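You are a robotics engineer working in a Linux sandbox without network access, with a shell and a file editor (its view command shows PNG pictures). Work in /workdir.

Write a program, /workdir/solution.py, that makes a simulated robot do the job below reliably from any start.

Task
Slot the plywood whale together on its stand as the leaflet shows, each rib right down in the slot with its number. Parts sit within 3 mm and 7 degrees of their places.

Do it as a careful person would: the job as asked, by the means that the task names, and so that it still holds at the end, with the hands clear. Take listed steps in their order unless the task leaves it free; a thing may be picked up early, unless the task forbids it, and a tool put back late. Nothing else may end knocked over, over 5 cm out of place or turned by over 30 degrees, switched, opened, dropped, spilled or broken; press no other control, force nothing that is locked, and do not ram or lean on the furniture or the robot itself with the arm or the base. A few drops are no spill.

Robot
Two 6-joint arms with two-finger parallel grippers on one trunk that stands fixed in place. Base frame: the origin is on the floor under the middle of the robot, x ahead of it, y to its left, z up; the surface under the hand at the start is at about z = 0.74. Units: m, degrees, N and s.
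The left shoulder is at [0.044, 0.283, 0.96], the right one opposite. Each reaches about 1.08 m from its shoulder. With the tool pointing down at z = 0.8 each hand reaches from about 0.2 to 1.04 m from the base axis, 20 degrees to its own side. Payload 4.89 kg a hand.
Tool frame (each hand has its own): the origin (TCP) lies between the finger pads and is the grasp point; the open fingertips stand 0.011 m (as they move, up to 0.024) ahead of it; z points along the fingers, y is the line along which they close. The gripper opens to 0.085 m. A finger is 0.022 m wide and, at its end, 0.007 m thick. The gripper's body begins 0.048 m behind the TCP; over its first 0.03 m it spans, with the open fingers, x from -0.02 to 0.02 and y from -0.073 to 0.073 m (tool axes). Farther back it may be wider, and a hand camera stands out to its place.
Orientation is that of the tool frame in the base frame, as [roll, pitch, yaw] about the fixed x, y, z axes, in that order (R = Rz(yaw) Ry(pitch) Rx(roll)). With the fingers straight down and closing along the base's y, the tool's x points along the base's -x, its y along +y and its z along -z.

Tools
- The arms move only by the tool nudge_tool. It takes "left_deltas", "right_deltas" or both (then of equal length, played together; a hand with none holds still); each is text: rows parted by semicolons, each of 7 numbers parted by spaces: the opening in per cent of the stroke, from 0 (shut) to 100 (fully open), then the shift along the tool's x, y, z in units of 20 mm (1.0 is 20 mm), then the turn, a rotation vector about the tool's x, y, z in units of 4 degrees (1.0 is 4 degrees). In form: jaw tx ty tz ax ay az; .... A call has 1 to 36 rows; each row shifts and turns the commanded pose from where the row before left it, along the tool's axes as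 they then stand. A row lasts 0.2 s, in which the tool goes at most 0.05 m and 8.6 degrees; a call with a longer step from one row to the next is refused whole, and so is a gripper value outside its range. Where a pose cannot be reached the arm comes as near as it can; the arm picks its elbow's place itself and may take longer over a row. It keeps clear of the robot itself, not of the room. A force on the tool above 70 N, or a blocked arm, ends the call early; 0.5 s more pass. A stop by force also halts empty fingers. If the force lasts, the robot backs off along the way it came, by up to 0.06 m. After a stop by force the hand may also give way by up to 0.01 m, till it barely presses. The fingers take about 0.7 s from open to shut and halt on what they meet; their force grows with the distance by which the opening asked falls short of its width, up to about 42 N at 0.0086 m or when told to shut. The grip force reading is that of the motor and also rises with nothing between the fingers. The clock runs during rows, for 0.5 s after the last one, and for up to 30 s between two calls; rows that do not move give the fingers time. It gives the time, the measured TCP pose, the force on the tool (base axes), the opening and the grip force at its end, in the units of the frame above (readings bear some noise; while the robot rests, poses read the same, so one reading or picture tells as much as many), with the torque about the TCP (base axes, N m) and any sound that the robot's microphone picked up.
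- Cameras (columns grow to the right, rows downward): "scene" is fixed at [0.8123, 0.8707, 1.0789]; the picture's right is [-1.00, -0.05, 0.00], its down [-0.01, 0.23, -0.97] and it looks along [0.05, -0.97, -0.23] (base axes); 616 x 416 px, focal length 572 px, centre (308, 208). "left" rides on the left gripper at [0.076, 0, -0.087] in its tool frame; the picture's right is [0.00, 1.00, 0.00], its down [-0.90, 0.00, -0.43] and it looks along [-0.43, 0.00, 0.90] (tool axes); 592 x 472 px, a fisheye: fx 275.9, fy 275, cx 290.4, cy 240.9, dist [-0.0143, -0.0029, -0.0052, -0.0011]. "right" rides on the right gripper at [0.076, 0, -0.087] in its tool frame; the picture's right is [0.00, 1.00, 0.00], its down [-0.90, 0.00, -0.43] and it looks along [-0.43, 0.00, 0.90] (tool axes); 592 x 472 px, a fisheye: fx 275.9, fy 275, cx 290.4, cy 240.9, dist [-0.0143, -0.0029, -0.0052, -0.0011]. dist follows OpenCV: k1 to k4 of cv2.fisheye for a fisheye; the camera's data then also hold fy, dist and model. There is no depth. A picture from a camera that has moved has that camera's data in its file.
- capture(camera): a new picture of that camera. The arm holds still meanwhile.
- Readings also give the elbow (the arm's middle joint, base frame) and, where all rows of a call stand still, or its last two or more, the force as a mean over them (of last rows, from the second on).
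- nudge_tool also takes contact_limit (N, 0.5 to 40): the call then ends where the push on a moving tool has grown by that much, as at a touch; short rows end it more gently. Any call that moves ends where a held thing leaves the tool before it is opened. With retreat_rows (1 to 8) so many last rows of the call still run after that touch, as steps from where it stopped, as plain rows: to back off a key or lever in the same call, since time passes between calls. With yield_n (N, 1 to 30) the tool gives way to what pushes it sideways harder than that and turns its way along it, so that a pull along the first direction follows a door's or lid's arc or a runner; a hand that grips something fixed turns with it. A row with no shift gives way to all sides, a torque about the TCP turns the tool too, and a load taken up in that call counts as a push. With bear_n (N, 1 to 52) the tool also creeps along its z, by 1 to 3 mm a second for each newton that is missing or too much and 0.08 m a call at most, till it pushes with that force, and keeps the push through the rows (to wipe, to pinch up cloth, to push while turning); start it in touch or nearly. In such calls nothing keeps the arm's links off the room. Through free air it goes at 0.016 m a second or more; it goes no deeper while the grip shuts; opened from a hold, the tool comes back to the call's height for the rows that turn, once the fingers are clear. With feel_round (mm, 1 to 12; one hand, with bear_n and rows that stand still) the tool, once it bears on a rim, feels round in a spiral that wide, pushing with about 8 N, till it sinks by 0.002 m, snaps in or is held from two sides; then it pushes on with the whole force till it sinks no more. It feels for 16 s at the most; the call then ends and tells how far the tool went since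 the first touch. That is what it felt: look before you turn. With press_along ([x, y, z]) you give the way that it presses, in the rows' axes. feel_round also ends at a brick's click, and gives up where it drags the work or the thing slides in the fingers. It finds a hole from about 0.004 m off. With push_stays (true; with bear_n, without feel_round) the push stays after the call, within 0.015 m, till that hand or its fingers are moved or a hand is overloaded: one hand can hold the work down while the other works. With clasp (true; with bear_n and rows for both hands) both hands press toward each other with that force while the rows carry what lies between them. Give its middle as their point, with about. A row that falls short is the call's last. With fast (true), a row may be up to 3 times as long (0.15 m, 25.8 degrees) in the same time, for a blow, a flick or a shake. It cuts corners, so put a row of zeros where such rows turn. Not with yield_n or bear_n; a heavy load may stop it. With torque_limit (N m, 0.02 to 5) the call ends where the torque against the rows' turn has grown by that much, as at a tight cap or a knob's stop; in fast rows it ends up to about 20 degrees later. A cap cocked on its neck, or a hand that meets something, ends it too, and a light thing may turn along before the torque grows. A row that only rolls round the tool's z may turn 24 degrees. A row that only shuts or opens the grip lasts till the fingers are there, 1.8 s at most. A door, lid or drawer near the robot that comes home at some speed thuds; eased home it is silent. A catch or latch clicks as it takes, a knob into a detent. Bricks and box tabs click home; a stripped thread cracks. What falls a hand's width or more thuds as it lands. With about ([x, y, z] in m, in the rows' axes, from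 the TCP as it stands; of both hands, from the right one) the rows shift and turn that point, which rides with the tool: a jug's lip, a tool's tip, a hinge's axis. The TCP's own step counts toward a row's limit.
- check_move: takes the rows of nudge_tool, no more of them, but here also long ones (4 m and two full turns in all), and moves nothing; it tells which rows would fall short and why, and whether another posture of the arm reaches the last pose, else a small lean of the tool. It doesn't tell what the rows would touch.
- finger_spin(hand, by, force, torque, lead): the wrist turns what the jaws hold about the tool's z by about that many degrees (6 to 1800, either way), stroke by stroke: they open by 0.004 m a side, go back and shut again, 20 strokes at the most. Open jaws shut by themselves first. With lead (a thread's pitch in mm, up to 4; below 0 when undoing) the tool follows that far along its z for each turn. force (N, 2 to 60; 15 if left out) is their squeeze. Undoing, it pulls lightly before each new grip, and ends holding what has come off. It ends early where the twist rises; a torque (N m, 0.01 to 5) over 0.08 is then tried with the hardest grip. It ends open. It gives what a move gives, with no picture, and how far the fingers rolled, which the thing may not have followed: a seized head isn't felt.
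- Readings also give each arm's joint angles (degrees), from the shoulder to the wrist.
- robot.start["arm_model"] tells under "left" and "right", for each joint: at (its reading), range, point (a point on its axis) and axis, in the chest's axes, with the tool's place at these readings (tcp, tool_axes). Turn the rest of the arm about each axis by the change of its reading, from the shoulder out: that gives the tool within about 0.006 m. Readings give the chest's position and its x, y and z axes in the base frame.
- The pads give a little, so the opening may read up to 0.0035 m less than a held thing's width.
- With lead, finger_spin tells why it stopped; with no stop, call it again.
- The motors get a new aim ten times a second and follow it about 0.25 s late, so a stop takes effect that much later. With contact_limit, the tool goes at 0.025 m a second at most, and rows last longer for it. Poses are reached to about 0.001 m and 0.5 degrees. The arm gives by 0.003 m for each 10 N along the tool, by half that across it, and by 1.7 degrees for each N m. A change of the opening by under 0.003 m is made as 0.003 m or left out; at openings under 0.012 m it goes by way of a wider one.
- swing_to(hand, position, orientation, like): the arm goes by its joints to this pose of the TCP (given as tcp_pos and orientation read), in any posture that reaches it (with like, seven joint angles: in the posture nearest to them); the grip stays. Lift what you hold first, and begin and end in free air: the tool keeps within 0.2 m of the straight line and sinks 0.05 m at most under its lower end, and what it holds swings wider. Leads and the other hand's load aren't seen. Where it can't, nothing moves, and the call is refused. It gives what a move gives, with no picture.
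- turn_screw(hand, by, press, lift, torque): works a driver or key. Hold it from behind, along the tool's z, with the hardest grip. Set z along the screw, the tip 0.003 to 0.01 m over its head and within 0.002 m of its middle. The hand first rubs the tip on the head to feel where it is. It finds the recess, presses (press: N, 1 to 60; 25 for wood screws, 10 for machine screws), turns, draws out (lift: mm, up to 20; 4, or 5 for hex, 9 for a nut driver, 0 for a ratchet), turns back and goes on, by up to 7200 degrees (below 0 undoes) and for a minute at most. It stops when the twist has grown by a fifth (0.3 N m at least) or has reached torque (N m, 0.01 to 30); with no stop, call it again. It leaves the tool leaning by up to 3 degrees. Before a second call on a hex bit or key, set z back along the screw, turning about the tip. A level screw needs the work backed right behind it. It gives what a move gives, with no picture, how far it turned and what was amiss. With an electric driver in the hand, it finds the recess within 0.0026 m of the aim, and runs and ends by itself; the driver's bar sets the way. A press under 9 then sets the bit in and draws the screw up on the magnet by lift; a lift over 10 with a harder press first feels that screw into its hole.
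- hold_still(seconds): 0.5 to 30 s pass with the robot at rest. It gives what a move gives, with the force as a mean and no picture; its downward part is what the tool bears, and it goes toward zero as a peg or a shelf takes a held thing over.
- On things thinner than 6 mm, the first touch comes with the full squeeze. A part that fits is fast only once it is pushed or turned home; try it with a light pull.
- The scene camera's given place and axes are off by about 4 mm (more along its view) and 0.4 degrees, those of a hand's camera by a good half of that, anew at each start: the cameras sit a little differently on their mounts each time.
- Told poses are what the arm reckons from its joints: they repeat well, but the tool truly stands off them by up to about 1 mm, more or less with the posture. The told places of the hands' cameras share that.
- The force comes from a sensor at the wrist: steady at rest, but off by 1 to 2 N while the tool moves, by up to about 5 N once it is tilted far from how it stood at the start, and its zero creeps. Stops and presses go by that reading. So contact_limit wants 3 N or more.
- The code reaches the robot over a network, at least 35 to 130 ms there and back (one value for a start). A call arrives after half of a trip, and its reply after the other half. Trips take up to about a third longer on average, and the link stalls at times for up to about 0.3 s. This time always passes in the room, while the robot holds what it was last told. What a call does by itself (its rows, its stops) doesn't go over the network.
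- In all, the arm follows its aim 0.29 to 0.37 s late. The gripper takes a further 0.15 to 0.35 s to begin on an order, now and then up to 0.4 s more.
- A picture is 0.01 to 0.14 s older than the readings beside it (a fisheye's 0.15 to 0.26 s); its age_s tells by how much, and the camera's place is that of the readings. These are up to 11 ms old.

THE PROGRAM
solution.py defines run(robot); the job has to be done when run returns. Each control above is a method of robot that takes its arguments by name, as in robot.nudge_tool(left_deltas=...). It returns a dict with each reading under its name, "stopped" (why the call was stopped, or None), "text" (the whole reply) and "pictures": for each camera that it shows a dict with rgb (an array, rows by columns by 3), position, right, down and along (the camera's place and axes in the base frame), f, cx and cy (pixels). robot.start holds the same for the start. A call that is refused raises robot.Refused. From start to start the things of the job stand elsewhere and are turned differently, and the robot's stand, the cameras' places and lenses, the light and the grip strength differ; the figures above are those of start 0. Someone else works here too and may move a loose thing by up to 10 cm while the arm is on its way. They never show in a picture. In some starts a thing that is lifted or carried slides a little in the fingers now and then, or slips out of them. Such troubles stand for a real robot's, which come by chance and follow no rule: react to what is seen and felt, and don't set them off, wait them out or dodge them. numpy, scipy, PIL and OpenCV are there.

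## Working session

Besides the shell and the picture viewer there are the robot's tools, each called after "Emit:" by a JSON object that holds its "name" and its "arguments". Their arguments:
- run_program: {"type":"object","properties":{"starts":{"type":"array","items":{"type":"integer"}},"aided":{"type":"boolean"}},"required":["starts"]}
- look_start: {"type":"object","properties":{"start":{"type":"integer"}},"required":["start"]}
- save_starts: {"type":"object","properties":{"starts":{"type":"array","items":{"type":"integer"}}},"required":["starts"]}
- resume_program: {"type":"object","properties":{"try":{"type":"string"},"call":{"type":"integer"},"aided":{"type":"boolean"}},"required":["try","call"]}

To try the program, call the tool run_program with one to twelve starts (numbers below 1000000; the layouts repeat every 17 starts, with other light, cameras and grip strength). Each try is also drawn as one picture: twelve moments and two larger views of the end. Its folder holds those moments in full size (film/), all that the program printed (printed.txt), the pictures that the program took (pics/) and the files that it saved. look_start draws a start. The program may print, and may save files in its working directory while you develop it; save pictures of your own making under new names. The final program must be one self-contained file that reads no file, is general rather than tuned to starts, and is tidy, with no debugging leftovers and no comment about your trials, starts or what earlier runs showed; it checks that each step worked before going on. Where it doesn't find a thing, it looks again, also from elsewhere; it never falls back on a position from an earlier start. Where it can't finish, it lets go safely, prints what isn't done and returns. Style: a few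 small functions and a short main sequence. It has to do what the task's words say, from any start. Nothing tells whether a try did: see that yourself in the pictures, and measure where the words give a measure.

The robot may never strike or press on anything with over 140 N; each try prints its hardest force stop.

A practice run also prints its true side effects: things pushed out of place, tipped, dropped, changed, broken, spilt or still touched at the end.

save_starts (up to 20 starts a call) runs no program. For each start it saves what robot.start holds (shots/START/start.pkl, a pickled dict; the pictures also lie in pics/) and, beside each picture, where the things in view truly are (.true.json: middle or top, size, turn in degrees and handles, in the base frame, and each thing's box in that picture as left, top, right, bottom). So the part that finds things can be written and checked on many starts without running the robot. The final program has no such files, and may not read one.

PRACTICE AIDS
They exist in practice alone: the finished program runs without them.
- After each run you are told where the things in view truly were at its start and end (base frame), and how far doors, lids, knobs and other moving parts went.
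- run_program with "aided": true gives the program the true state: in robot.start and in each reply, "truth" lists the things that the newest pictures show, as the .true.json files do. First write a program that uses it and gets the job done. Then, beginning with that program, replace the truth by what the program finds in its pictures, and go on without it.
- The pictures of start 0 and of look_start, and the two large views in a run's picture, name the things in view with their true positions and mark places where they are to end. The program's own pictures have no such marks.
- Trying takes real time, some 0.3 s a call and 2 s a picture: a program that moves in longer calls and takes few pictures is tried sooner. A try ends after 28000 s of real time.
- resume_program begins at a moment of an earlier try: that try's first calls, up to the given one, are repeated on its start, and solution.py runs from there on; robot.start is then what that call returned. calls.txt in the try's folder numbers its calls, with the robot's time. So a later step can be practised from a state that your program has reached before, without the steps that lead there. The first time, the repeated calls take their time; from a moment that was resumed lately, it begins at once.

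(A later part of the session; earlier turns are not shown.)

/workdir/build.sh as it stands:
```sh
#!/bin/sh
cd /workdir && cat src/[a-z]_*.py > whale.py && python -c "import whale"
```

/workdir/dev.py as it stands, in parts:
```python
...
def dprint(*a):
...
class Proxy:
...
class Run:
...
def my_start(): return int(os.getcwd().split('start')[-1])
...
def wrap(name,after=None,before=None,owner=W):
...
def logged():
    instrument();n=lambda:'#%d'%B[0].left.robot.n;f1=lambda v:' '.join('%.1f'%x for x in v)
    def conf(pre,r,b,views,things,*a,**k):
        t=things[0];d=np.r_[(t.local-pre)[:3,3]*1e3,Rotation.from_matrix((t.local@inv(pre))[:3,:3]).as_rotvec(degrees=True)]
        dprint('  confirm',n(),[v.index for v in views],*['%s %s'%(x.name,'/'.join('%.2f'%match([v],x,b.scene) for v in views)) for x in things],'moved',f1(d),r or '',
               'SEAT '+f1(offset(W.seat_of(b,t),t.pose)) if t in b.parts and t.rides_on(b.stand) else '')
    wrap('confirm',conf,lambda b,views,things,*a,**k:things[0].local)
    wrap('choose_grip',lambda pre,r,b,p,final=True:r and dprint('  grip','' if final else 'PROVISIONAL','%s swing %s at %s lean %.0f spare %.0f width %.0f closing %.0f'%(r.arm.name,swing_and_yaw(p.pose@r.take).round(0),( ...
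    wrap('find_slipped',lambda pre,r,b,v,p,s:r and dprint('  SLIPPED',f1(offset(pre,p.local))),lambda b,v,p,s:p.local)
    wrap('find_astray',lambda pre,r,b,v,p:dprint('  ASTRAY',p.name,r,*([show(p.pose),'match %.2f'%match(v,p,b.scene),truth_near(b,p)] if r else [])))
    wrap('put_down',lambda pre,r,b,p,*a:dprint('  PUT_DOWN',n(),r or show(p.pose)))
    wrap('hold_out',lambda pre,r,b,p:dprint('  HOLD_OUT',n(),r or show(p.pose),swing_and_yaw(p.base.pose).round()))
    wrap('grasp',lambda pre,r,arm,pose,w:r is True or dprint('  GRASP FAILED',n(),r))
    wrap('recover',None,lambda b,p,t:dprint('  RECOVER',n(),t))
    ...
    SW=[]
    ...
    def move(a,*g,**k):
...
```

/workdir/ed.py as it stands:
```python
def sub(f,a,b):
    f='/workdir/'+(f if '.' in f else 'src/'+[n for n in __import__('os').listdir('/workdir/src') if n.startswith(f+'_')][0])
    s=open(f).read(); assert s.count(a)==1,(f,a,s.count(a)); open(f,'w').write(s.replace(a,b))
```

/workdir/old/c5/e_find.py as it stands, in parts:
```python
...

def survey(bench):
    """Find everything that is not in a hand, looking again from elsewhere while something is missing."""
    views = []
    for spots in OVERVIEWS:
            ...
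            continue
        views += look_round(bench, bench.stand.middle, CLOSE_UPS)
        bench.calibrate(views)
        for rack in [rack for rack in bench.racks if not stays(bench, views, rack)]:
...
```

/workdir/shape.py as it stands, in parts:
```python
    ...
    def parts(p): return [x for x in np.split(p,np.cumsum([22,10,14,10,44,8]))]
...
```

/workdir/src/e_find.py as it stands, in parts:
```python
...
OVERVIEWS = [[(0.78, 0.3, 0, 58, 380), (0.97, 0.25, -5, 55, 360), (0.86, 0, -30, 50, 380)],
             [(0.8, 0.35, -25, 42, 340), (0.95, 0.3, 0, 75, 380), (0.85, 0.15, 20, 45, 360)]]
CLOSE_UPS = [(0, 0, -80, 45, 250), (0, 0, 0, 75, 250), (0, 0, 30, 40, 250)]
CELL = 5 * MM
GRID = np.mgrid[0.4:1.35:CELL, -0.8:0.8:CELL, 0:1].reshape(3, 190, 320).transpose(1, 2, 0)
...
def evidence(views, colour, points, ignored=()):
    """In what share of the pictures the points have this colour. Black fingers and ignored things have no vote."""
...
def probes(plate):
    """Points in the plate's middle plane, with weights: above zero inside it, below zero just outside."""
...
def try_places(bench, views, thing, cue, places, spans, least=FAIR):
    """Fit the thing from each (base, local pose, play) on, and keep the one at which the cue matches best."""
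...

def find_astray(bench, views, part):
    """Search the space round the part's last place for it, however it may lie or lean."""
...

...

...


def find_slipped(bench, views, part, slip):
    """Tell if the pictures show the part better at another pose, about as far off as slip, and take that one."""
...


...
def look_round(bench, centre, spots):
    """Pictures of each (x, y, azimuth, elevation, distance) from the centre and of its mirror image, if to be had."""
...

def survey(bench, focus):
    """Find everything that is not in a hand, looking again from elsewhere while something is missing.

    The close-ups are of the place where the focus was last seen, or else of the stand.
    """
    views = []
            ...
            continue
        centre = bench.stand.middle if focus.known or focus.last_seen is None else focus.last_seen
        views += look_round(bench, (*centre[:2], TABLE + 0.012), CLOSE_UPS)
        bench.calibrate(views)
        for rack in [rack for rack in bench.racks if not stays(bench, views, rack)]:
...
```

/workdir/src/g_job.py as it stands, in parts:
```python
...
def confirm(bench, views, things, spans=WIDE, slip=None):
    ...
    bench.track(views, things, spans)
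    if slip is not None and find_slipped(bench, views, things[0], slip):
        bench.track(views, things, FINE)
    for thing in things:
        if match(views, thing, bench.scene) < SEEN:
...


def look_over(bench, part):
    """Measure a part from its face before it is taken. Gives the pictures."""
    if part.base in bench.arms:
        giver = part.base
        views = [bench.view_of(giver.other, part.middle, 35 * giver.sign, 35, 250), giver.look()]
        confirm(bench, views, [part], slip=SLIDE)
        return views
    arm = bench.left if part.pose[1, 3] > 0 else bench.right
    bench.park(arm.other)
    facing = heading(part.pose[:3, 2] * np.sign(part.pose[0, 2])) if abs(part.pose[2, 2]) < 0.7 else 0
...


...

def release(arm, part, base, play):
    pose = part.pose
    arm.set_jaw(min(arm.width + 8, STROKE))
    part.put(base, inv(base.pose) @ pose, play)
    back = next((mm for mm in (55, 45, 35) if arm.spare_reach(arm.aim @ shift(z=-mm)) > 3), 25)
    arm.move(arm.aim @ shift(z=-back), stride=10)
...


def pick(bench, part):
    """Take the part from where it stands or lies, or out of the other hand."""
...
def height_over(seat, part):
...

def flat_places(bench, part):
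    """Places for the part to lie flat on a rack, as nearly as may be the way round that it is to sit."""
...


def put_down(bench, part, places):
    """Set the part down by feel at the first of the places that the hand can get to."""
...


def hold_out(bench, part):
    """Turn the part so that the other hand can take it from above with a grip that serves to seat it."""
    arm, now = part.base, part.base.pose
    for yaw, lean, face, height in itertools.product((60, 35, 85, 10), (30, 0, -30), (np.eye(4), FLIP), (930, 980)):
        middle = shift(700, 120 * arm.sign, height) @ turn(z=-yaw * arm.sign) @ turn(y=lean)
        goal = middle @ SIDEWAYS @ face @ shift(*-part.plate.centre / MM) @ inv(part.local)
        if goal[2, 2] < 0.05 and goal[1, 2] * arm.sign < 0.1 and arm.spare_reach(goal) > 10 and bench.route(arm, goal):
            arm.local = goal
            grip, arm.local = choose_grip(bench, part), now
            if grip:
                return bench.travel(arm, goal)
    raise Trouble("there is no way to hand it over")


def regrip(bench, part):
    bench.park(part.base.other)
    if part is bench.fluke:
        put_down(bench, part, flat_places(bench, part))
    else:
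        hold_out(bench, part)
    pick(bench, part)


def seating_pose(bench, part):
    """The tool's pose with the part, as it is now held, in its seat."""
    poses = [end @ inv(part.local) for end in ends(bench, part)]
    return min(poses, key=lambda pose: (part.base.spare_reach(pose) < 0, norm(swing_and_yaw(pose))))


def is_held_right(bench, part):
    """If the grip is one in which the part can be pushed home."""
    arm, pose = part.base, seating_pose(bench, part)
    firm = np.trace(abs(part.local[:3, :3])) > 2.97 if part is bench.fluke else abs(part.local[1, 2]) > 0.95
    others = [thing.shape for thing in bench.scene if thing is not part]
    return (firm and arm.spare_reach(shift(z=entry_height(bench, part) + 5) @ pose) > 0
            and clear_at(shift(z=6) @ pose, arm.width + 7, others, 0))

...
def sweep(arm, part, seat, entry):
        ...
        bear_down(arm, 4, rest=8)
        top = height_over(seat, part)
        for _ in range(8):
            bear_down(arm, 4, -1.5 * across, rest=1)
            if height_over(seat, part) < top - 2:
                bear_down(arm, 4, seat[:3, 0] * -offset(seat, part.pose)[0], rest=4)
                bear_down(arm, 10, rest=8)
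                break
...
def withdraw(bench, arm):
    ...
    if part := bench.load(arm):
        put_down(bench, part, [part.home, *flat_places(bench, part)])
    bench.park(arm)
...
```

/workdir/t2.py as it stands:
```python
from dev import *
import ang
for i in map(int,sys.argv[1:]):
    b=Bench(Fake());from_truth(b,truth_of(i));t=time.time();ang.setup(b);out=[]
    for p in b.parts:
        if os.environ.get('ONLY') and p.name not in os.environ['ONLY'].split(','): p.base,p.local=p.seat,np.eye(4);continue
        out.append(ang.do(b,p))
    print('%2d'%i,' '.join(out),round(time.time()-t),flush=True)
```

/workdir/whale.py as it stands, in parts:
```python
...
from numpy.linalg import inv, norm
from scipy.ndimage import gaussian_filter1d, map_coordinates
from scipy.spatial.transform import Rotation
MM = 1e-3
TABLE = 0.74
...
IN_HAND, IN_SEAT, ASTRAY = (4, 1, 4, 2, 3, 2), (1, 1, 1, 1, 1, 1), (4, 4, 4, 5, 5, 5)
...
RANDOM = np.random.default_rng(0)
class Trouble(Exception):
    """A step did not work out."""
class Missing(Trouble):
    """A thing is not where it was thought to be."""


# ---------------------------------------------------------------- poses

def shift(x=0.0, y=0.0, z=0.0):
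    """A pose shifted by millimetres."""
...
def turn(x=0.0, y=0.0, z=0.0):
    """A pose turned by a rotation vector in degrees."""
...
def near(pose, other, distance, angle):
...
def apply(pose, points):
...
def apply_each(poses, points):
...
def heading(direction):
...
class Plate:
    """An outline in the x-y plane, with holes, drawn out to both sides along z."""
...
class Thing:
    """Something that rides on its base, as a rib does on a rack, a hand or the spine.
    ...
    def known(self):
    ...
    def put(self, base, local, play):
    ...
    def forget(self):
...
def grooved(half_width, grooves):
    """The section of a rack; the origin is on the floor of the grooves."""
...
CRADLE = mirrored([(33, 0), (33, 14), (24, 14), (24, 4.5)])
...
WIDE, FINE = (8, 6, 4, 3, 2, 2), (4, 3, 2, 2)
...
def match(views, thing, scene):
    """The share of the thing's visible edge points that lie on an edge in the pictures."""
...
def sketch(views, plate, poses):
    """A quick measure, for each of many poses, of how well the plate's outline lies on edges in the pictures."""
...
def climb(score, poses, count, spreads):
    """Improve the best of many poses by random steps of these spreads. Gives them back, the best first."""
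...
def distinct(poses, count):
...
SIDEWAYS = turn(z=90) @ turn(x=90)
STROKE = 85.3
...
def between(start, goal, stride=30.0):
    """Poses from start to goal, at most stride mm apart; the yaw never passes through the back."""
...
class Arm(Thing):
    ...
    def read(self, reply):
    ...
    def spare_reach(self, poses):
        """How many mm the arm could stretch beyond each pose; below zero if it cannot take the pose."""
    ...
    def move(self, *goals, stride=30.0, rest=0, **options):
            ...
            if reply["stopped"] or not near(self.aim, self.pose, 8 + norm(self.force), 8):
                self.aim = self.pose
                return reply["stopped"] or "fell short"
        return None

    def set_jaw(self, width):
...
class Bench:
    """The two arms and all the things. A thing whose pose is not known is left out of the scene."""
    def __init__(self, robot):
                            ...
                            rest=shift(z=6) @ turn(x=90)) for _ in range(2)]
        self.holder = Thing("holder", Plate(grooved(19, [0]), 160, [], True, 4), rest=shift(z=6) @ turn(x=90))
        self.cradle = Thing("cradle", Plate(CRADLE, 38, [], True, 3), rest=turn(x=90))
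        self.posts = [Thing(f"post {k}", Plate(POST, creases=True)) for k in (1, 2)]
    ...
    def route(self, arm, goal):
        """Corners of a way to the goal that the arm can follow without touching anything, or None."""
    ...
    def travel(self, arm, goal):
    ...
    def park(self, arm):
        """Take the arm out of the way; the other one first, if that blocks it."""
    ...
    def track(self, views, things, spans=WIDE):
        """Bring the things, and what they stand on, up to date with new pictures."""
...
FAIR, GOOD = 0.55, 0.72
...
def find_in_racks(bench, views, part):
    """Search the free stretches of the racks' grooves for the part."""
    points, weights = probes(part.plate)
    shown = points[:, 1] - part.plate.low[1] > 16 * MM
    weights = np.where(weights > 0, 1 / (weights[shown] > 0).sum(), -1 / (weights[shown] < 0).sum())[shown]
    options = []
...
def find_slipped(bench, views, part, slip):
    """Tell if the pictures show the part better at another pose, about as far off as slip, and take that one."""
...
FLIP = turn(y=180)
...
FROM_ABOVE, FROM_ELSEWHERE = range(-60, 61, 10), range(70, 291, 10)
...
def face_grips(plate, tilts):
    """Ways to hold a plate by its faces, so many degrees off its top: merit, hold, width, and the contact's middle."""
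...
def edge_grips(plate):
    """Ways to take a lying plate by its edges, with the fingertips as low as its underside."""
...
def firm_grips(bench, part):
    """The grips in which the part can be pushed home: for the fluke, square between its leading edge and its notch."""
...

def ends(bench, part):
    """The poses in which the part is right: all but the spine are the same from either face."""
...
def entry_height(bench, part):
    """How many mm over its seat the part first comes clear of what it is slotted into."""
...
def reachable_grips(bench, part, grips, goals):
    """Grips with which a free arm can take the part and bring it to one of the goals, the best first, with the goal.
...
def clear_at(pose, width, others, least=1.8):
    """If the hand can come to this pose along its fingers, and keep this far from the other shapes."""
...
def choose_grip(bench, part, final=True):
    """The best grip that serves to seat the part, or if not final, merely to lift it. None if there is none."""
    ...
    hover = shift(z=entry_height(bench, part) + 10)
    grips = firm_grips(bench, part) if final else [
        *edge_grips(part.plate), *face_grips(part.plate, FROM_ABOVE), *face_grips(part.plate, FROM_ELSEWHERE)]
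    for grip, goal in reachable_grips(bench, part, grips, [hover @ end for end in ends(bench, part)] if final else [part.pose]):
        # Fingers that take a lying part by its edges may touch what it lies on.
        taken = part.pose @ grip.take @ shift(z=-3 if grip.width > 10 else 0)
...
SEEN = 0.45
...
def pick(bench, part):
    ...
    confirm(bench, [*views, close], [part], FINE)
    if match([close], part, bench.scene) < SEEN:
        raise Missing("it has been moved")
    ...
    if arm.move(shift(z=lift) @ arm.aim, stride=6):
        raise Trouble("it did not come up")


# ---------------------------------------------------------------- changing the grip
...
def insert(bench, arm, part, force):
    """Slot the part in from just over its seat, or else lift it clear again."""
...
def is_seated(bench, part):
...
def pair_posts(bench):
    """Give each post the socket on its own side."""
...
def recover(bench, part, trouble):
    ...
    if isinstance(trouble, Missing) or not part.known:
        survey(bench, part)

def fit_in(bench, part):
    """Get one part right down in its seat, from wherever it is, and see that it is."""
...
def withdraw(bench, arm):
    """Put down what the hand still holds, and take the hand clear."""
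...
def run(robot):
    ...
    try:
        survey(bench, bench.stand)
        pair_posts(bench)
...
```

```bash
cd /workdir && mkdir -p old/c6 && cp src/*.py old/c6/ && cat > e1.py <<'E'
from ed import sub
# colours of the holder and cradle
sub('d','''self.holder = Thing("holder", Plate(grooved(19, [0]), 160, [], True, 4), rest=shift(z=6) @ turn(x=90))''',
'''self.holder = Thing("holder", Plate(grooved(19, [0]), 160, [], True, 4), colour="grey",
                            rest=shift(z=6) @ turn(x=90))''')
sub('d','''Plate(CRADLE, 38, [], True, 3), rest''','''Plate(CRADLE, 38, [], True, 3), colour="grey", rest''')
# search
s=open('src/e_find.py').read()
a=s.index('def find_astray');c=s.index('def find_slipped')
s=s[:a]+'''def stray_colour(bench, views, part, points):
    """How much the part's colour shows at the points, on none of the things whose place is known."""
    return evidence(views, part.colour, points, [thing for thing in bench.scene if thing.colour == part.colour])


def find_near(bench, views, part, spot):
    """Search the space round a spot for the part, however it may lie or lean."""
    reach = int(part.plate.radius / CELL) + 14
    corner = np.r_[spot[:2] - reach * CELL, TABLE]
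    cells = corner + np.mgrid[:2 * reach, :2 * reach, :36].transpose(1, 2, 3, 0) * CELL
    cloud = stray_colour(bench, views, part, cells)
    (points, weights), odds = probes(part.plate), np.float64(cloud.ravel()) ** 6 + 1e-12

    def filling(poses):
        return 3 * weights[::3] @ map_coordinates(cloud, ((apply_each(poses, points[::3]) - corner) / CELL).T, order=1)

    angles = RANDOM.uniform(-180, 180, (12000, 3))
    angles[::2, 1] = RANDOM.choice([0, 180], 6000)
    seeds = np.tile(np.eye(4), (12000, 1, 1))
    seeds[:, :3, :3] = Rotation.from_euler("zxz", angles, degrees=True).as_matrix()
    seeds[:, :3, 3] = RANDOM.choice(cells.reshape(-1, 3), 12000, p=odds / odds.sum())
    seeds[:, :3, 3] -= seeds[:, :3, :3] @ part.plate.balance
    stride = np.repeat([1, np.degrees(MM / part.plate.radius) * 1.5], 3)
    rough = climb(filling, seeds, 400, np.outer(np.geomspace(10, 1, 150), stride))
    fine = climb(lambda poses: sketch(views, part.plate, poses) + 0.3 * filling(poses), rough, 120,
                 np.outer(np.geomspace(3, 0.4, 90), stride))
    return try_places(bench, views, part, part, [(None, pose, ASTRAY) for pose in distinct(fine, 6)], FINE)


def find_astray(bench, views, part):
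    """Look closely at the spots on the bench where the part's colour shows, from its last place outward."""
    cells = GRID[20:140, :, None] + np.outer(TABLE + np.arange(3, 150, 10) * MM, [0, 0, 1])
    odds = gaussian_filter(stray_colour(bench, views, part, cells) ** 2, (1.5, 1.5, 0.5))
    start = bench.stand.middle if part.last_seen is None else part.last_seen
    odds /= 1 + (norm((cells - start)[..., :2], axis=-1) / 0.3) ** 2
    for _ in range(3):
        spot = cells[np.unravel_index(odds.argmax(), odds.shape)]
        close = look_round(bench, spot, CLOSE_UPS)
        if len(close) > 1 and find_near(bench, close, part, spot):
            return
        odds[norm((cells - spot)[..., :2], axis=-1) < 0.1] = 0


'''+s[c:]
open('src/e_find.py','w').write(s)
sub('a','import gaussian_filter1d, map','import gaussian_filter, gaussian_filter1d, map')
sub('e','''def survey(bench, focus):
    """Find everything that is not in a hand, looking again from elsewhere while something is missing.

    The close-ups are of the place where the focus was last seen, or else of the stand.
    """''','''def survey(bench):
    """Find everything that is not in a hand, looking again from elsewhere while something is missing."""''')
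sub('e','''        centre = bench.stand.middle if focus.known or focus.last_seen is None else focus.last_seen
        views += look_round(bench, (*centre[:2], TABLE + 0.012), CLOSE_UPS)
''','''        views += look_round(bench, bench.stand.middle, CLOSE_UPS)
''')
sub('e','''[(0.8, 0.35, -25, 42, 340), (0.95, 0.3, 0, 75, 380), (0.85, 0.15, 20, 45, 360)]]''',
'''[(0.8, 0.35, -25, 42, 340), (0.95, 0.3, 0, 75, 380), (0.85, 0.15, 20, 45, 360), (0.7, 0.55, 20, 70, 380)]]''')
sub('g','survey(bench, part)','survey(bench)')
sub('g','survey(bench, bench.stand)','survey(bench)')
sub('g','''    if match([close], part, bench.scene) < SEEN:''','''    if match([close], part, bench.scene) < SEEN / 1.5:''')
sub('g','''        raise Trouble("it did not come up")
''','''        raise Trouble("it did not come up")
    bench.park(arm.other)
''')
E
python e1.py && ./build.sh && python - <<'E'
import re
s=open('/workdir/dev.py').read()
s=s.replace("wrap('find_astray',lambda pre,r,b,v,p:dprint('  ASTRAY',p.name,r,","wrap('find_near',lambda pre,r,b,v,p,spot:dprint('  ASTRAY',p.name,spot,len(v),r,")
open('/workdir/dev.py','w').write(s)
E
cat t6.py | head -30; cat slides.py | head -30
```

```text
from dev import *
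R=Run(sys.argv[1]);b=R.b;ims=[]
for i in range(len(R.log)):
    v=R.view(i);ims.append(draw(v,[b.fluke],b.scene,k=1.6,pad=90))
sheet(ims,Wd=1600)
import sys,glob,re
for d in sorted(sum([glob.glob('runs/%s*'%a) for a in sys.argv[1:]],[])):
    L=open(d+'/dev.txt').read().split('\n');out=[];k=0
    for i,l in enumerate(L):
        if l.startswith('  picked'):
            k+=1
            for m in L[i+1:i+3]:
                g=re.search(r'confirm #\d+ \[(\d+), \d+\] (\w+ ?\d*) ([\d.]+)/([\d.]+) .*moved (\S+) (\S+) (\S+) (\S+) (\S+) (\S+)',m)
                if g:
                    v=[float(x) for x in g.groups()[2:]]
                    if min(v[:2])<.6 or max(map(abs,v[2:5]))>2 or max(map(abs,v[5:]))>1.5: out.append('lift%d pic%s %s %s'%(k,g[1],g[2],v))
    print(d,k,*out,sep='\n   ')
```

```bash
cd /workdir && cat > e2.py <<'E'
from ed import sub
sub('a','''    """A thing is not where it was thought to be."""
''','''    """A thing is not where it was thought to be."""


class Dropped(Missing):
    """A part has left the fingers."""
''')
sub('c','''                self.aim = self.pose
                return reply''','''                self.aim = self.pose
                if "left the tool" in (reply["stopped"] or ""):
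                    raise Dropped("it has slipped out of the fingers")
                return reply''')
sub('e','''    reach = int(part.plate.radius / CELL) + 14
''','''    reach = int(2 * part.plate.radius / CELL) + 4
''')
sub('e','''    (points, weights), odds = probes(part.plate), np.float64(cloud.ravel()) ** 6 + 1e-12
''','''    points, weights = probes(part.plate)
    odds = (cloud ** 6 * np.exp(-(norm(cells - spot, axis=-1) / part.plate.radius) ** 2)).ravel() + 1e-12
''')
sub('f','''def ends(bench, part):''','''def other_grips(bench, part):
    """The grips that serve to lift the part. The fluke's middle is left free for the firm grip."""
    faces = face_grips(part.plate, FROM_ABOVE) + face_grips(part.plate, FROM_ELSEWHERE)
    return edge_grips(part.plate) + [grip for grip in faces if part is not bench.fluke or abs(grip[3][0]) > 30 * MM]


def ends(bench, part):''')
sub('f','''    grips = firm_grips(bench, part) if final else [
        *edge_grips(part.plate), *face_grips(part.plate, FROM_ABOVE), *face_grips(part.plate, FROM_ELSEWHERE)]
    for grip, goal in reachable_grips(bench, part, grips, [hover @ end for end in ends(bench, part)] if final else [part.pose]):
''','''    grips = firm_grips(bench, part) if final else other_grips(bench, part)
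    goals = [hover @ end for end in ends(bench, part)] if final else [part.pose]
    for grip, goal in reachable_grips(bench, part, grips, goals):
''')
sub('g','''    if slip is not None and find_slipped(bench, views, things[0], slip):
        bench.track(views, things, FINE)
''','''    for wider in (1, 2.5) if slip is not None else ():
        if find_slipped(bench, views, things[0], slip * wider):
            bench.track(views, things, FINE)
        if match(views, things[0], bench.scene) > GOOD:
            break
''')
sub('g','''def release(arm, part, base, play):
    pose = part.pose
    arm.set_jaw(min(arm.width + 8, STROKE))
    part.put(base, inv(base.pose) @ pose, play)
    back''','''def release(arm, part, base, play):
    """Leave the part on a new base, open the fingers a little and draw them back."""
    part.put(base, inv(base.pose) @ part.pose, play)
    arm.set_jaw(min(arm.width + 8, STROKE))
    back''')
s=open('src/g_job.py').read()
a=s.index('def flat_places');c=s.index('def put_down')
s=s[:a]+'''def rack_places(bench, part):
    """Places on a rack: lying flat and as nearly as may be the way round that the part is to sit, or as it is held."""
    racks = sorted((rack for rack in bench.racks if rack.known), key=lambda rack: norm(rack.middle - part.middle))
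    flat = turn(z=heading(part.seat.pose[:3, 1]) - 90) @ (FLIP if part.pose[2, 2] < 0 else np.eye(4))
    spots = np.array([(x, 14, z) for x in (0, -45, 45) for z in (0, -50, 50)]) * MM
    for pose, spot, twist, rack in itertools.product((flat, part.pose), spots, (0, 20, -20, 45, -45, 90, -90), racks):
        points = apply(turn(z=twist) @ pose, part.plate.points)
        step = apply(rack.pose, spot) - [*points[:, :2].mean(0), points[:, 2].min()]
        yield Thing("place", None, rack, inv(rack.pose) @ shift(*step / MM) @ turn(z=twist) @ pose)


'''+s[c:]
a=s.index('def hold_out');c=s.index('def seating_pose')
s=s[:a]+'''def hold_out(bench, part):
    """Turn the part so that the other hand can take it from above with a firm grip. Tells if there is such a way."""
    arm, now = part.base, part.base.pose
    turns = [turn(z=-yaw * arm.sign) @ turn(y=lean) @ SIDEWAYS for yaw in (60, 35, 85, 10) for lean in (30, 0, -30)]
    if part is bench.fluke:
        turns = [turn(x=lean * arm.sign) @ turn(z=yaw) for lean in (20, 0) for yaw in range(0, 360, 20)]
    for turned, face, height in itertools.product(turns, (np.eye(4), FLIP), (930, 980)):
        goal = shift(700, 120 * arm.sign, height) @ turned @ face @ shift(*-part.plate.centre / MM) @ inv(part.local)
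        if goal[2, 2] < 0.05 and goal[1, 2] * arm.sign < 0.1 and arm.spare_reach(goal) > 10 and bench.route(arm, goal):
            arm.local = goal
            grip, arm.local = choose_grip(bench, part), now
            if grip:
                bench.travel(arm, goal)
                return True
    return False


def regrip(bench, part):
    """Take the part anew: out of this hand with the other one, or else from a rack."""
    if part.play is not IN_HAND:
        look_over(bench, part)
    bench.park(part.base.other)
    if not hold_out(bench, part):
        put_down(bench, part, rack_places(bench, part))
    pick(bench, part)


'''+s[c:]
open('src/g_job.py','w').write(s)
sub('g','''    """If the grip is one in which the part can be pushed home."""
    arm, pose = part.base, seating_pose(bench, part)
''','''    """If the grip is one in which the part can be pushed well into its seat."""
    arm, pose, entry = part.base, seating_pose(bench, part), entry_height(bench, part)
''')
sub('g','''    return (firm and arm.spare_reach(shift(z=entry_height(bench, part) + 5) @ pose) > 0
            and clear_at(shift(z=6) @ pose, arm.width + 7, others, 0))''','''    return (firm and part.play is IN_HAND and arm.spare_reach(shift(z=entry + 5) @ pose) > 0
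            and clear_at(shift(z=entry * 0.4) @ pose, arm.width + 7, others, 0))''')
sub('g','''        top = height_over(seat, part)
        for _''','''        top = height_over(seat, part)
        if top < entry - 3:
            part.play = ASTRAY
            arm.move(shift(z=entry + 20 - top) @ arm.aim, stride=4, rest=1)
            raise Trouble("it gives way in the fingers")
        for _''')
sub('g','''    if part.base in bench.arms:
        part.base.set_jaw(0)
        if part.base.width < 3:
            part.forget()
            part.base = None
    if isinstance(trouble, Missing) or not part.known:
        survey(bench)''','''    if (arm := part.base) in bench.arms:
        arm.move(rest=1)
        if isinstance(trouble, Dropped) or arm.width < 3:
            release(arm, part, bench.stand, ASTRAY)
            part.forget()
            part.base = None
        bench.park(arm.other)
    if isinstance(trouble, Missing) or not part.known:
        survey(bench)''')
sub('g','*flat_places(bench, part)','*rack_places(bench, part)')
E
python e2.py && ./build.sh && sed -i "s/wrap('hold_out',lambda pre,r,b,p:dprint('  HOLD_OUT',n(),r or show(p.pose)/wrap('hold_out',lambda pre,r,b,p:dprint('  HOLD_OUT',n(),r,show(p.pose)/" dev.py && ONLY=fluke python t2.py 2 4 8 9 11 12 16
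```

```text
 2 r30(w42 cl-114 yaw36 sp24)>r0 8
 4 r45(w41 cl120 yaw-46 sp11)>r0 8
 8 r30(w41 cl-120 yaw54 sp29)>r0 7
 9 r15(w42 cl-114 yaw67 sp28)>r0 5
11 r45(w42 cl126 yaw-31 sp6)>r0 12
12 r45(w41 cl-120 yaw54 sp6)>r0 8
16 r15(w42 cl-114 yaw61 sp16)>r0 5
```

```bash
cd /workdir && python - <<'E'
from ed import sub
sub('g','''    bench.park(part.base.other)
    if not hold_out(bench, part):
''','''    bench.park(part.base.other)
    if (part is bench.fluke and part.base.width > 10) or not hold_out(bench, part):
''')
E
./build.sh && cat > drop.py <<'E'
"""full run in which some parts are let fall on purpose, to practise the recovery"""
import sys; sys.path.insert(0,'/workdir')
import dev,whale as W
from dev import *
def forced(names,rng):
    carry=W.carry;done=set()
    def c(b,arm,p):
        if p.name in names and p.name not in done:
            done.add(p.name);move=arm.move
            def m(*way,**k):
                del arm.move
                poses=[q for a,c in zip([arm.aim,*way],way) for q in between(a,c)]
                n=int(rng.integers(2,max(3,min(13,len(poses)))));move(*poses[:n]) if False else [move(*[w for w in way if any(near(w,q,.1,.1) for q in poses[:n])],poses[n-1])]
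                dprint('  DROP',p.name,'row',n,'of',len(poses),(p.middle*1e3).round())
                w=arm.width;arm.set_jaw(min(w+10,STROKE));arm.set_jaw(0)
                raise Dropped('let fall')
            arm.move=m
        return carry(b,arm,p)
    W.carry=c
def go(robot,names):
    dev.logged();r=Proxy(robot);forced(names,np.random.default_rng(my_start()))
    b=W.Bench(r);W.survey(b);W.pair_posts(b)
    last=max(i for i,p in enumerate(b.parts) if p.name in names)
    for i,p in enumerate(b.parts[:last+1]):
        if i>2 and p.name not in names and not(p is b.ribs[2] and 'fluke' in names or p is b.ribs[8] and 'spout' in names): continue
        try: W.fit_in(b,p)
        except Trouble as e:
            print('Stopped',e)
            for a in b.arms:
                with contextlib.suppress(Trouble): W.withdraw(b,a)
            if i<3: break
    print('not seated',[p.name for p in b.parts if p.name in names and not is_seated(b,p)])
E
cat > solution.py <<'E'
import sys; sys.path.insert(0,'/workdir')
import drop,dev
def run(robot):
    drop.go(robot,{110:['rib 1','rib 2','rib 5','rib 10','spout'],111:['post 1','post 2','spine'],112:['rib 1','rib 3','rib 4','rib 8','fluke'],113:['rib 2','rib 6','rib 9','spout','fluke']}[dev.my_start()])
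E
```

```text
(no output)
```

Emit:
{"name": "run_program", "arguments": {"starts": [110,111,112,113], "aided": true}}

```text
start 110: the program ran to its end; ended at 1914 s after 767 calls; force stops 0; side effects: wh rib1 on the floor; picture: runs/042_start110/film.png
truly, at the start (base frame, m): whale stand middle [0.844, 0.052, 0.752], turned -97.0 degrees; forked post middle [0.691, 0.381, 0.788], turned 13.0 degrees; forked post middle [0.729, -0.195, 0.788], turned -16.0 degrees; whale spine middle [0.977, 0.091, 0.798], turned -96.0 degrees; whale rib middle [0.842, 0.392, 0.793], turned 13.0 degrees; whale rib middle [0.848, -0.322, 0.791], turned -16.0 degrees; whale rib middle [0.803, -0.207, 0.788], turned -16.0 degrees; whale rib middle [0.791, 0.278, 0.785], turned 13.0 degrees; whale rib middle [0.878, -0.218, 0.782], turned -16.0 degrees; whale rib middle [0.866, 0.287, 0.778], turned 13.0 degrees; whale rib middle [0.774, -0.307, 0.775], turned -16.0 degrees; whale rib middle [0.768, 0.38, 0.771], turned 13.0 degrees; whale rib middle [0.703, -0.282, 0.768], turned -16.0 degrees; whale rib middle [0.707, 0.31, 0.764], turned 13.0 degrees; water spout middle [0.722, 0.245, 0.779], turned 13.0 degrees; tail fluke middle [1.018, -0.213, 0.757], turned -6.0 degrees
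truly, at the end (base frame, m): whale stand middle [0.844, 0.052, 0.752], turned -97.0 degrees; forked post middle [0.855, 0.143, 0.792], turned -97.0 degrees; forked post middle [0.834, -0.038, 0.792], turned -97.0 degrees; whale spine middle [0.842, 0.036, 0.849], turned -97.0 degrees; whale rib middle [0.789, -0.123, 0.755], turned 74.0 degrees; whale rib middle [0.802, -0.21, 0.788], turned -16.0 degrees; whale rib middle [0.792, 0.278, 0.785], turned 13.0 degrees; whale rib middle [1.107, 0.082, 0.743], turned 15.0 degrees; whale rib middle [0.886, 0.216, 0.77], turned 13.0 degrees; whale rib middle [0.774, -0.307, 0.775], turned -16.0 degrees; whale rib middle [0.768, 0.38, 0.771], turned 13.0 degrees; whale rib middle [0.832, -0.051, 0.836], turned -98.0 degrees; whale rib middle [0.665, 0.436, 0.743], turned -152.0 degrees; water spout middle [0.86, 0.183, 0.886], turned 82.0 degrees; tail fluke middle [1.018, -0.213, 0.757], turned -6.0 degrees; slotted rack middle [0.779, 0.332, 0.75], turned -77.0 degrees
rib 1: let fall
Stopped the rib 1 is nowhere to be seen
rib 2: let fall
Stopped the rib 2 is nowhere to be seen
rib 5: let fall
rib 5: there is no grip within reach
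rib 5: there is no grip within reach
rib 5: there is no grip within reach
rib 5: there is no grip within reach
rib 5: there is no grip within reach
rib 5: there is no grip within reach
rib 5: there is no grip within reach
rib 5: there is no grip within reach
rib 5: there is no grip within reach
rib 5: there is no grip within reach
Stopped the rib 5 could not be fitted
rib 10: let fall
rib 10: it has slipped out of the fingers
Stopped it has slipped out of the fingers
spout: let fall
not seated ['rib 1', 'rib 2', 'rib 5', 'rib 10']

start 111: the program ran to its end; ended at 1325 s after 475 calls; force stops 0; side effects: none; picture: runs/042_start111/film.png
truly, at the start (base frame, m): whale stand middle [0.758, 0.006, 0.752], turned -71.0 degrees; forked post middle [0.694, 0.377, 0.788], turned -8.0 degrees; forked post middle [0.72, -0.237, 0.788], turned -4.0 degrees; whale spine middle [0.966, 0.01, 0.798], turned -87.0 degrees; whale rib middle [0.839, 0.333, 0.793], turned -8.0 degrees; whale rib middle [0.863, -0.336, 0.791], turned -4.0 degrees; whale rib middle [0.795, -0.233, 0.788], turned -4.0 degrees; whale rib middle [0.751, 0.244, 0.785], turned -8.0 degrees; whale rib middle [0.871, -0.228, 0.782], turned -4.0 degrees; whale rib middle [0.824, 0.226, 0.778], turned -8.0 degrees; whale rib middle [0.788, -0.337, 0.775], turned -4.0 degrees; whale rib middle [0.766, 0.348, 0.771], turned -8.0 degrees; whale rib middle [0.714, -0.327, 0.768], turned -4.0 degrees; whale rib middle [0.684, 0.305, 0.764], turned -8.0 degrees; water spout middle [0.674, 0.239, 0.779], turned -8.0 degrees; tail fluke middle [0.984, -0.318, 0.757], turned 1.0 degrees
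truly, at the end (base frame, m): whale stand middle [0.758, 0.006, 0.752], turned -71.0 degrees; forked post middle [0.688, 0.337, 0.781], turned -8.0 degrees; forked post middle [0.788, -0.08, 0.792], turned 110.0 degrees; whale spine middle [0.966, 0.01, 0.798], turned -87.0 degrees; whale rib middle [0.839, 0.333, 0.793], turned -8.0 degrees; whale rib middle [0.863, -0.336, 0.791], turned -4.0 degrees; whale rib middle [0.795, -0.233, 0.788], turned -4.0 degrees; whale rib middle [0.75, 0.244, 0.785], turned -8.0 degrees; whale rib middle [0.871, -0.228, 0.782], turned -4.0 degrees; whale rib middle [0.824, 0.226, 0.778], turned -8.0 degrees; whale rib middle [0.788, -0.337, 0.775], turned -4.0 degrees; whale rib middle [0.765, 0.348, 0.771], turned -8.0 degrees; whale rib middle [0.713, -0.327, 0.768], turned -4.0 degrees; whale rib middle [0.683, 0.301, 0.765], turned -9.0 degrees; water spout middle [0.674, 0.238, 0.779], turned -8.0 degrees; tail fluke middle [0.984, -0.318, 0.757], turned 1.0 degrees
post 1: let fall
post 2: let fall
post 2: it has been moved
post 2: it has been moved
post 2: it has been moved
post 2: it has been moved
post 2: it has been moved
post 2: it has been moved
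post 2: it has been moved
post 2: it has been moved
post 2: it has been moved
post 2: it has been moved
Stopped the post 2 could not be fitted
not seated ['post 2', 'spine']

start 112: the program crashed; ended at 1061 s after 414 calls; force stops 0; side effects: wh rib1 on the floor; picture: runs/042_start112/film.png
truly, at the start (base frame, m): whale stand middle [0.798, -0.043, 0.752], turned -76.0 degrees; forked post middle [0.673, 0.287, 0.788], turned 0.0 degrees; forked post middle [0.688, -0.357, 0.788], turned -23.0 degrees; whale spine middle [0.965, 0.023, 0.798], turned -79.0 degrees; whale rib middle [0.823, 0.264, 0.793], turned 0.0 degrees; whale rib middle [0.792, -0.496, 0.791], turned -23.0 degrees; whale rib middle [0.761, -0.377, 0.788], turned -23.0 degrees; whale rib middle [0.748, 0.164, 0.785], turned 0.0 degrees; whale rib middle [0.834, -0.397, 0.782], turned -23.0 degrees; whale rib middle [0.823, 0.156, 0.778], turned 0.0 degrees; whale rib middle [0.72, -0.474, 0.775], turned -23.0 degrees; whale rib middle [0.748, 0.269, 0.771], turned 0.0 degrees; whale rib middle [0.653, -0.44, 0.768], turned -23.0 degrees; whale rib middle [0.673, 0.214, 0.764], turned 0.0 degrees; water spout middle [0.673, 0.147, 0.779], turned 0.0 degrees; tail fluke middle [0.963, -0.292, 0.757], turned 13.0 degrees
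truly, at the end (base frame, m): whale stand middle [0.798, -0.042, 0.752], turned -76.0 degrees; forked post middle [0.775, 0.046, 0.792], turned -76.0 degrees; forked post middle [0.82, -0.13, 0.792], turned -76.0 degrees; whale spine middle [0.802, -0.057, 0.849], turned -76.0 degrees; whale rib middle [0.792, -0.496, 0.791], turned -23.0 degrees; whale rib middle [0.853, -0.75, 0.743], turned 60.0 degrees; whale rib middle [0.748, 0.164, 0.785], turned 0.0 degrees; whale rib middle [0.834, -0.397, 0.782], turned -23.0 degrees; whale rib middle [0.823, 0.156, 0.778], turned 0.0 degrees; whale rib middle [0.72, -0.474, 0.775], turned -23.0 degrees; whale rib middle [0.748, 0.269, 0.771], turned 0.0 degrees; whale rib middle [0.653, -0.44, 0.768], turned -23.0 degrees; whale rib middle [0.673, 0.214, 0.764], turned 0.0 degrees; water spout middle [0.673, 0.147, 0.779], turned 0.0 degrees; tail fluke middle [0.963, -0.292, 0.757], turned 13.0 degrees; stepper driver middle [0.945, -0.776, 0.751], turned 90.0 degrees
   try: r=f(*a,**k)
           ~^^^^^^^^
  File "/workdir/whale.py", line 886, in survey
    find_astray(bench, views, part)
    ~~~~~~~~~~~^^^^^^^^^^^^^^^^^^^^
  File "/workdir/whale.py", line 830, in find_astray
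    if len(close) > 1 and find_near(bench, close, part, spot):
                          ~~~~~~~~~^^^^^^^^^^^^^^^^^^^^^^^^^^
  File "/workdir/dev.py", line 119, in g
    try: r=f(*a,**k)
           ~^^^^^^^^
  File "/workdir/whale.py", line 801, in find_near
    cloud = stray_colour(bench, views, part, cells)
  File "/workdir/whale.py", line 793, in stray_colour
    return evidence(views, part.colour, points, [thing for thing in bench.scene if thing.colour == part.colour])
  File "/workdir/whale.py", line 694, in evidence
    shares, free = colour_shares(view), np.ones(view.rgb.shape[:2], np.float32)
                   ~~~~~~~~~~~~~^^^^^^
  File "/workdir/whale.py", line 684, in colour_shares
    tints -= np.median(top[warmth >= np.percentile(warmth, 40)], axis=0)
                                     ~~~~~~~~~~~~~^^^^^^^^^^^^
    return _quantile_unchecked(
        a, q, axis, out, overwrite_input, method, keepdims, weights)
    return _ureduce(a,
                    func=_quantile_ureduce_func,
    ...<5 lines>...
                    overwrite_input=overwrite_input,
                    method=method)
    r = func(a, **kwargs)
    result = _quantile(arr,
                       quantiles=q,
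    ...<2 lines>...
                       out=out,
                       weights=wgt)
    slices_having_nans = np.isnan(arr[-1, ...])
                                  ~~~^^^^^^^^^
IndexError: index -1 is out of bounds for axis 0 with size 0

start 113: the program ran to its end; ended at 1489 s after 589 calls; force stops 0; side effects: none; picture: runs/042_start113/film.png
truly, at the start (base frame, m): whale stand middle [0.76, 0.037, 0.752], turned -73.0 degrees; forked post middle [0.699, 0.37, 0.788], turned 5.0 degrees; forked post middle [0.681, -0.204, 0.788], turned -1.0 degrees; whale spine middle [0.939, 0.107, 0.798], turned -90.0 degrees; whale rib middle [0.851, 0.361, 0.793], turned 5.0 degrees; whale rib middle [0.829, -0.295, 0.791], turned -1.0 degrees; whale rib middle [0.756, -0.195, 0.788], turned -1.0 degrees; whale rib middle [0.785, 0.254, 0.785], turned 5.0 degrees; whale rib middle [0.831, -0.187, 0.782], turned -1.0 degrees; whale rib middle [0.86, 0.253, 0.778], turned 5.0 degrees; whale rib middle [0.754, -0.3, 0.775], turned -1.0 degrees; whale rib middle [0.776, 0.359, 0.771], turned 5.0 degrees; whale rib middle [0.679, -0.294, 0.768], turned -1.0 degrees; whale rib middle [0.706, 0.297, 0.764], turned 5.0 degrees; water spout middle [0.712, 0.231, 0.779], turned 5.0 degrees; tail fluke middle [1.045, -0.169, 0.757], turned 23.0 degrees
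truly, at the end (base frame, m): whale stand middle [0.76, 0.038, 0.752], turned -73.0 degrees; forked post middle [0.733, 0.125, 0.792], turned -73.0 degrees; forked post middle [0.787, -0.049, 0.792], turned -73.0 degrees; whale spine middle [0.764, 0.022, 0.849], turned -73.0 degrees; whale rib middle [0.851, 0.361, 0.793], turned 5.0 degrees; whale rib middle [0.737, 0.112, 0.838], turned -74.0 degrees; whale rib middle [0.744, 0.087, 0.835], turned -73.0 degrees; whale rib middle [0.785, 0.254, 0.785], turned 5.0 degrees; whale rib middle [0.831, -0.187, 0.782], turned -1.0 degrees; whale rib middle [0.767, 0.013, 0.828], turned -73.0 degrees; whale rib middle [0.754, -0.3, 0.775], turned -1.0 degrees; whale rib middle [0.776, 0.359, 0.771], turned 5.0 degrees; whale rib middle [0.809, -0.098, 0.757], turned -72.0 degrees; whale rib middle [0.706, 0.297, 0.764], turned 5.0 degrees; water spout middle [0.72, 0.164, 0.886], turned 107.0 degrees; tail fluke middle [1.045, -0.169, 0.757], turned 23.0 degrees
rib 9: let fall
rib 9: there is no grip within reach
rib 9: the rib 9 is not where it was
rib 9: the rib 9 is not where it was
rib 9: there is no grip within reach
rib 9: there is no grip within reach
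rib 9: the rib 9 is not where it was
rib 9: there is no grip within reach
rib 9: there is no grip within reach
rib 9: there is no grip within reach
rib 9: there is no grip within reach
Stopped the rib 9 could not be fitted
spout: let fall
fluke: the right arm did not get there: stopped in row 7 (right hand): the arm was blocked (forearm on something outside); the commanded pose is now the measured one
fluke: the right arm did not get there: stopped in row 7 (right hand): the arm was blocked (forearm on something outside); the commanded pose is now the measured one
fluke: the right arm did not get there: stopped in row 7 (right hand): the arm was blocked (forearm on something outside); the commanded pose is now the measured one
fluke: the right arm did not get there: stopped in row 7 (right hand): the arm was blocked (forearm on something outside); the commanded pose is now the measured one
fluke: the right arm did not get there: stopped in row 7 (right hand): the arm was blocked (forearm on something outside); the commanded pose is now the measured one
fluke: the right arm did not get there: stopped in row 7 (right hand): the arm was blocked (forearm on something outside); the commanded pose is now the measured one
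fluke: the right arm did not get there: stopped in row 7 (right hand): the arm was blocked (forearm on something outside); the commanded pose is now the measured one
fluke: the right arm did not get there: stopped in row 7 (right hand): the arm was blocked (forearm on something outside); the commanded pose is now the measured one
fluke: the right arm did not get there: stopped in row 7 (right hand): the arm was blocked (forearm on something outside); the commanded pose is now the measured one
fluke: the right arm did not get there: stopped in row 7 (right hand): the arm was blocked (forearm on something outside); the commanded pose is now the measured one
fluke: the right arm did not get there: stopped in row 7 (right hand): the arm was blocked (forearm on something outside); the commanded pose is now the measured one
fluke: the right arm did not get there: stopped in row 7 (right hand): the arm was blocked (forearm on something outside); the commanded pose is now the measured one
Stopped the fluke could not be fitted
not seated ['rib 9', 'fluke']
```

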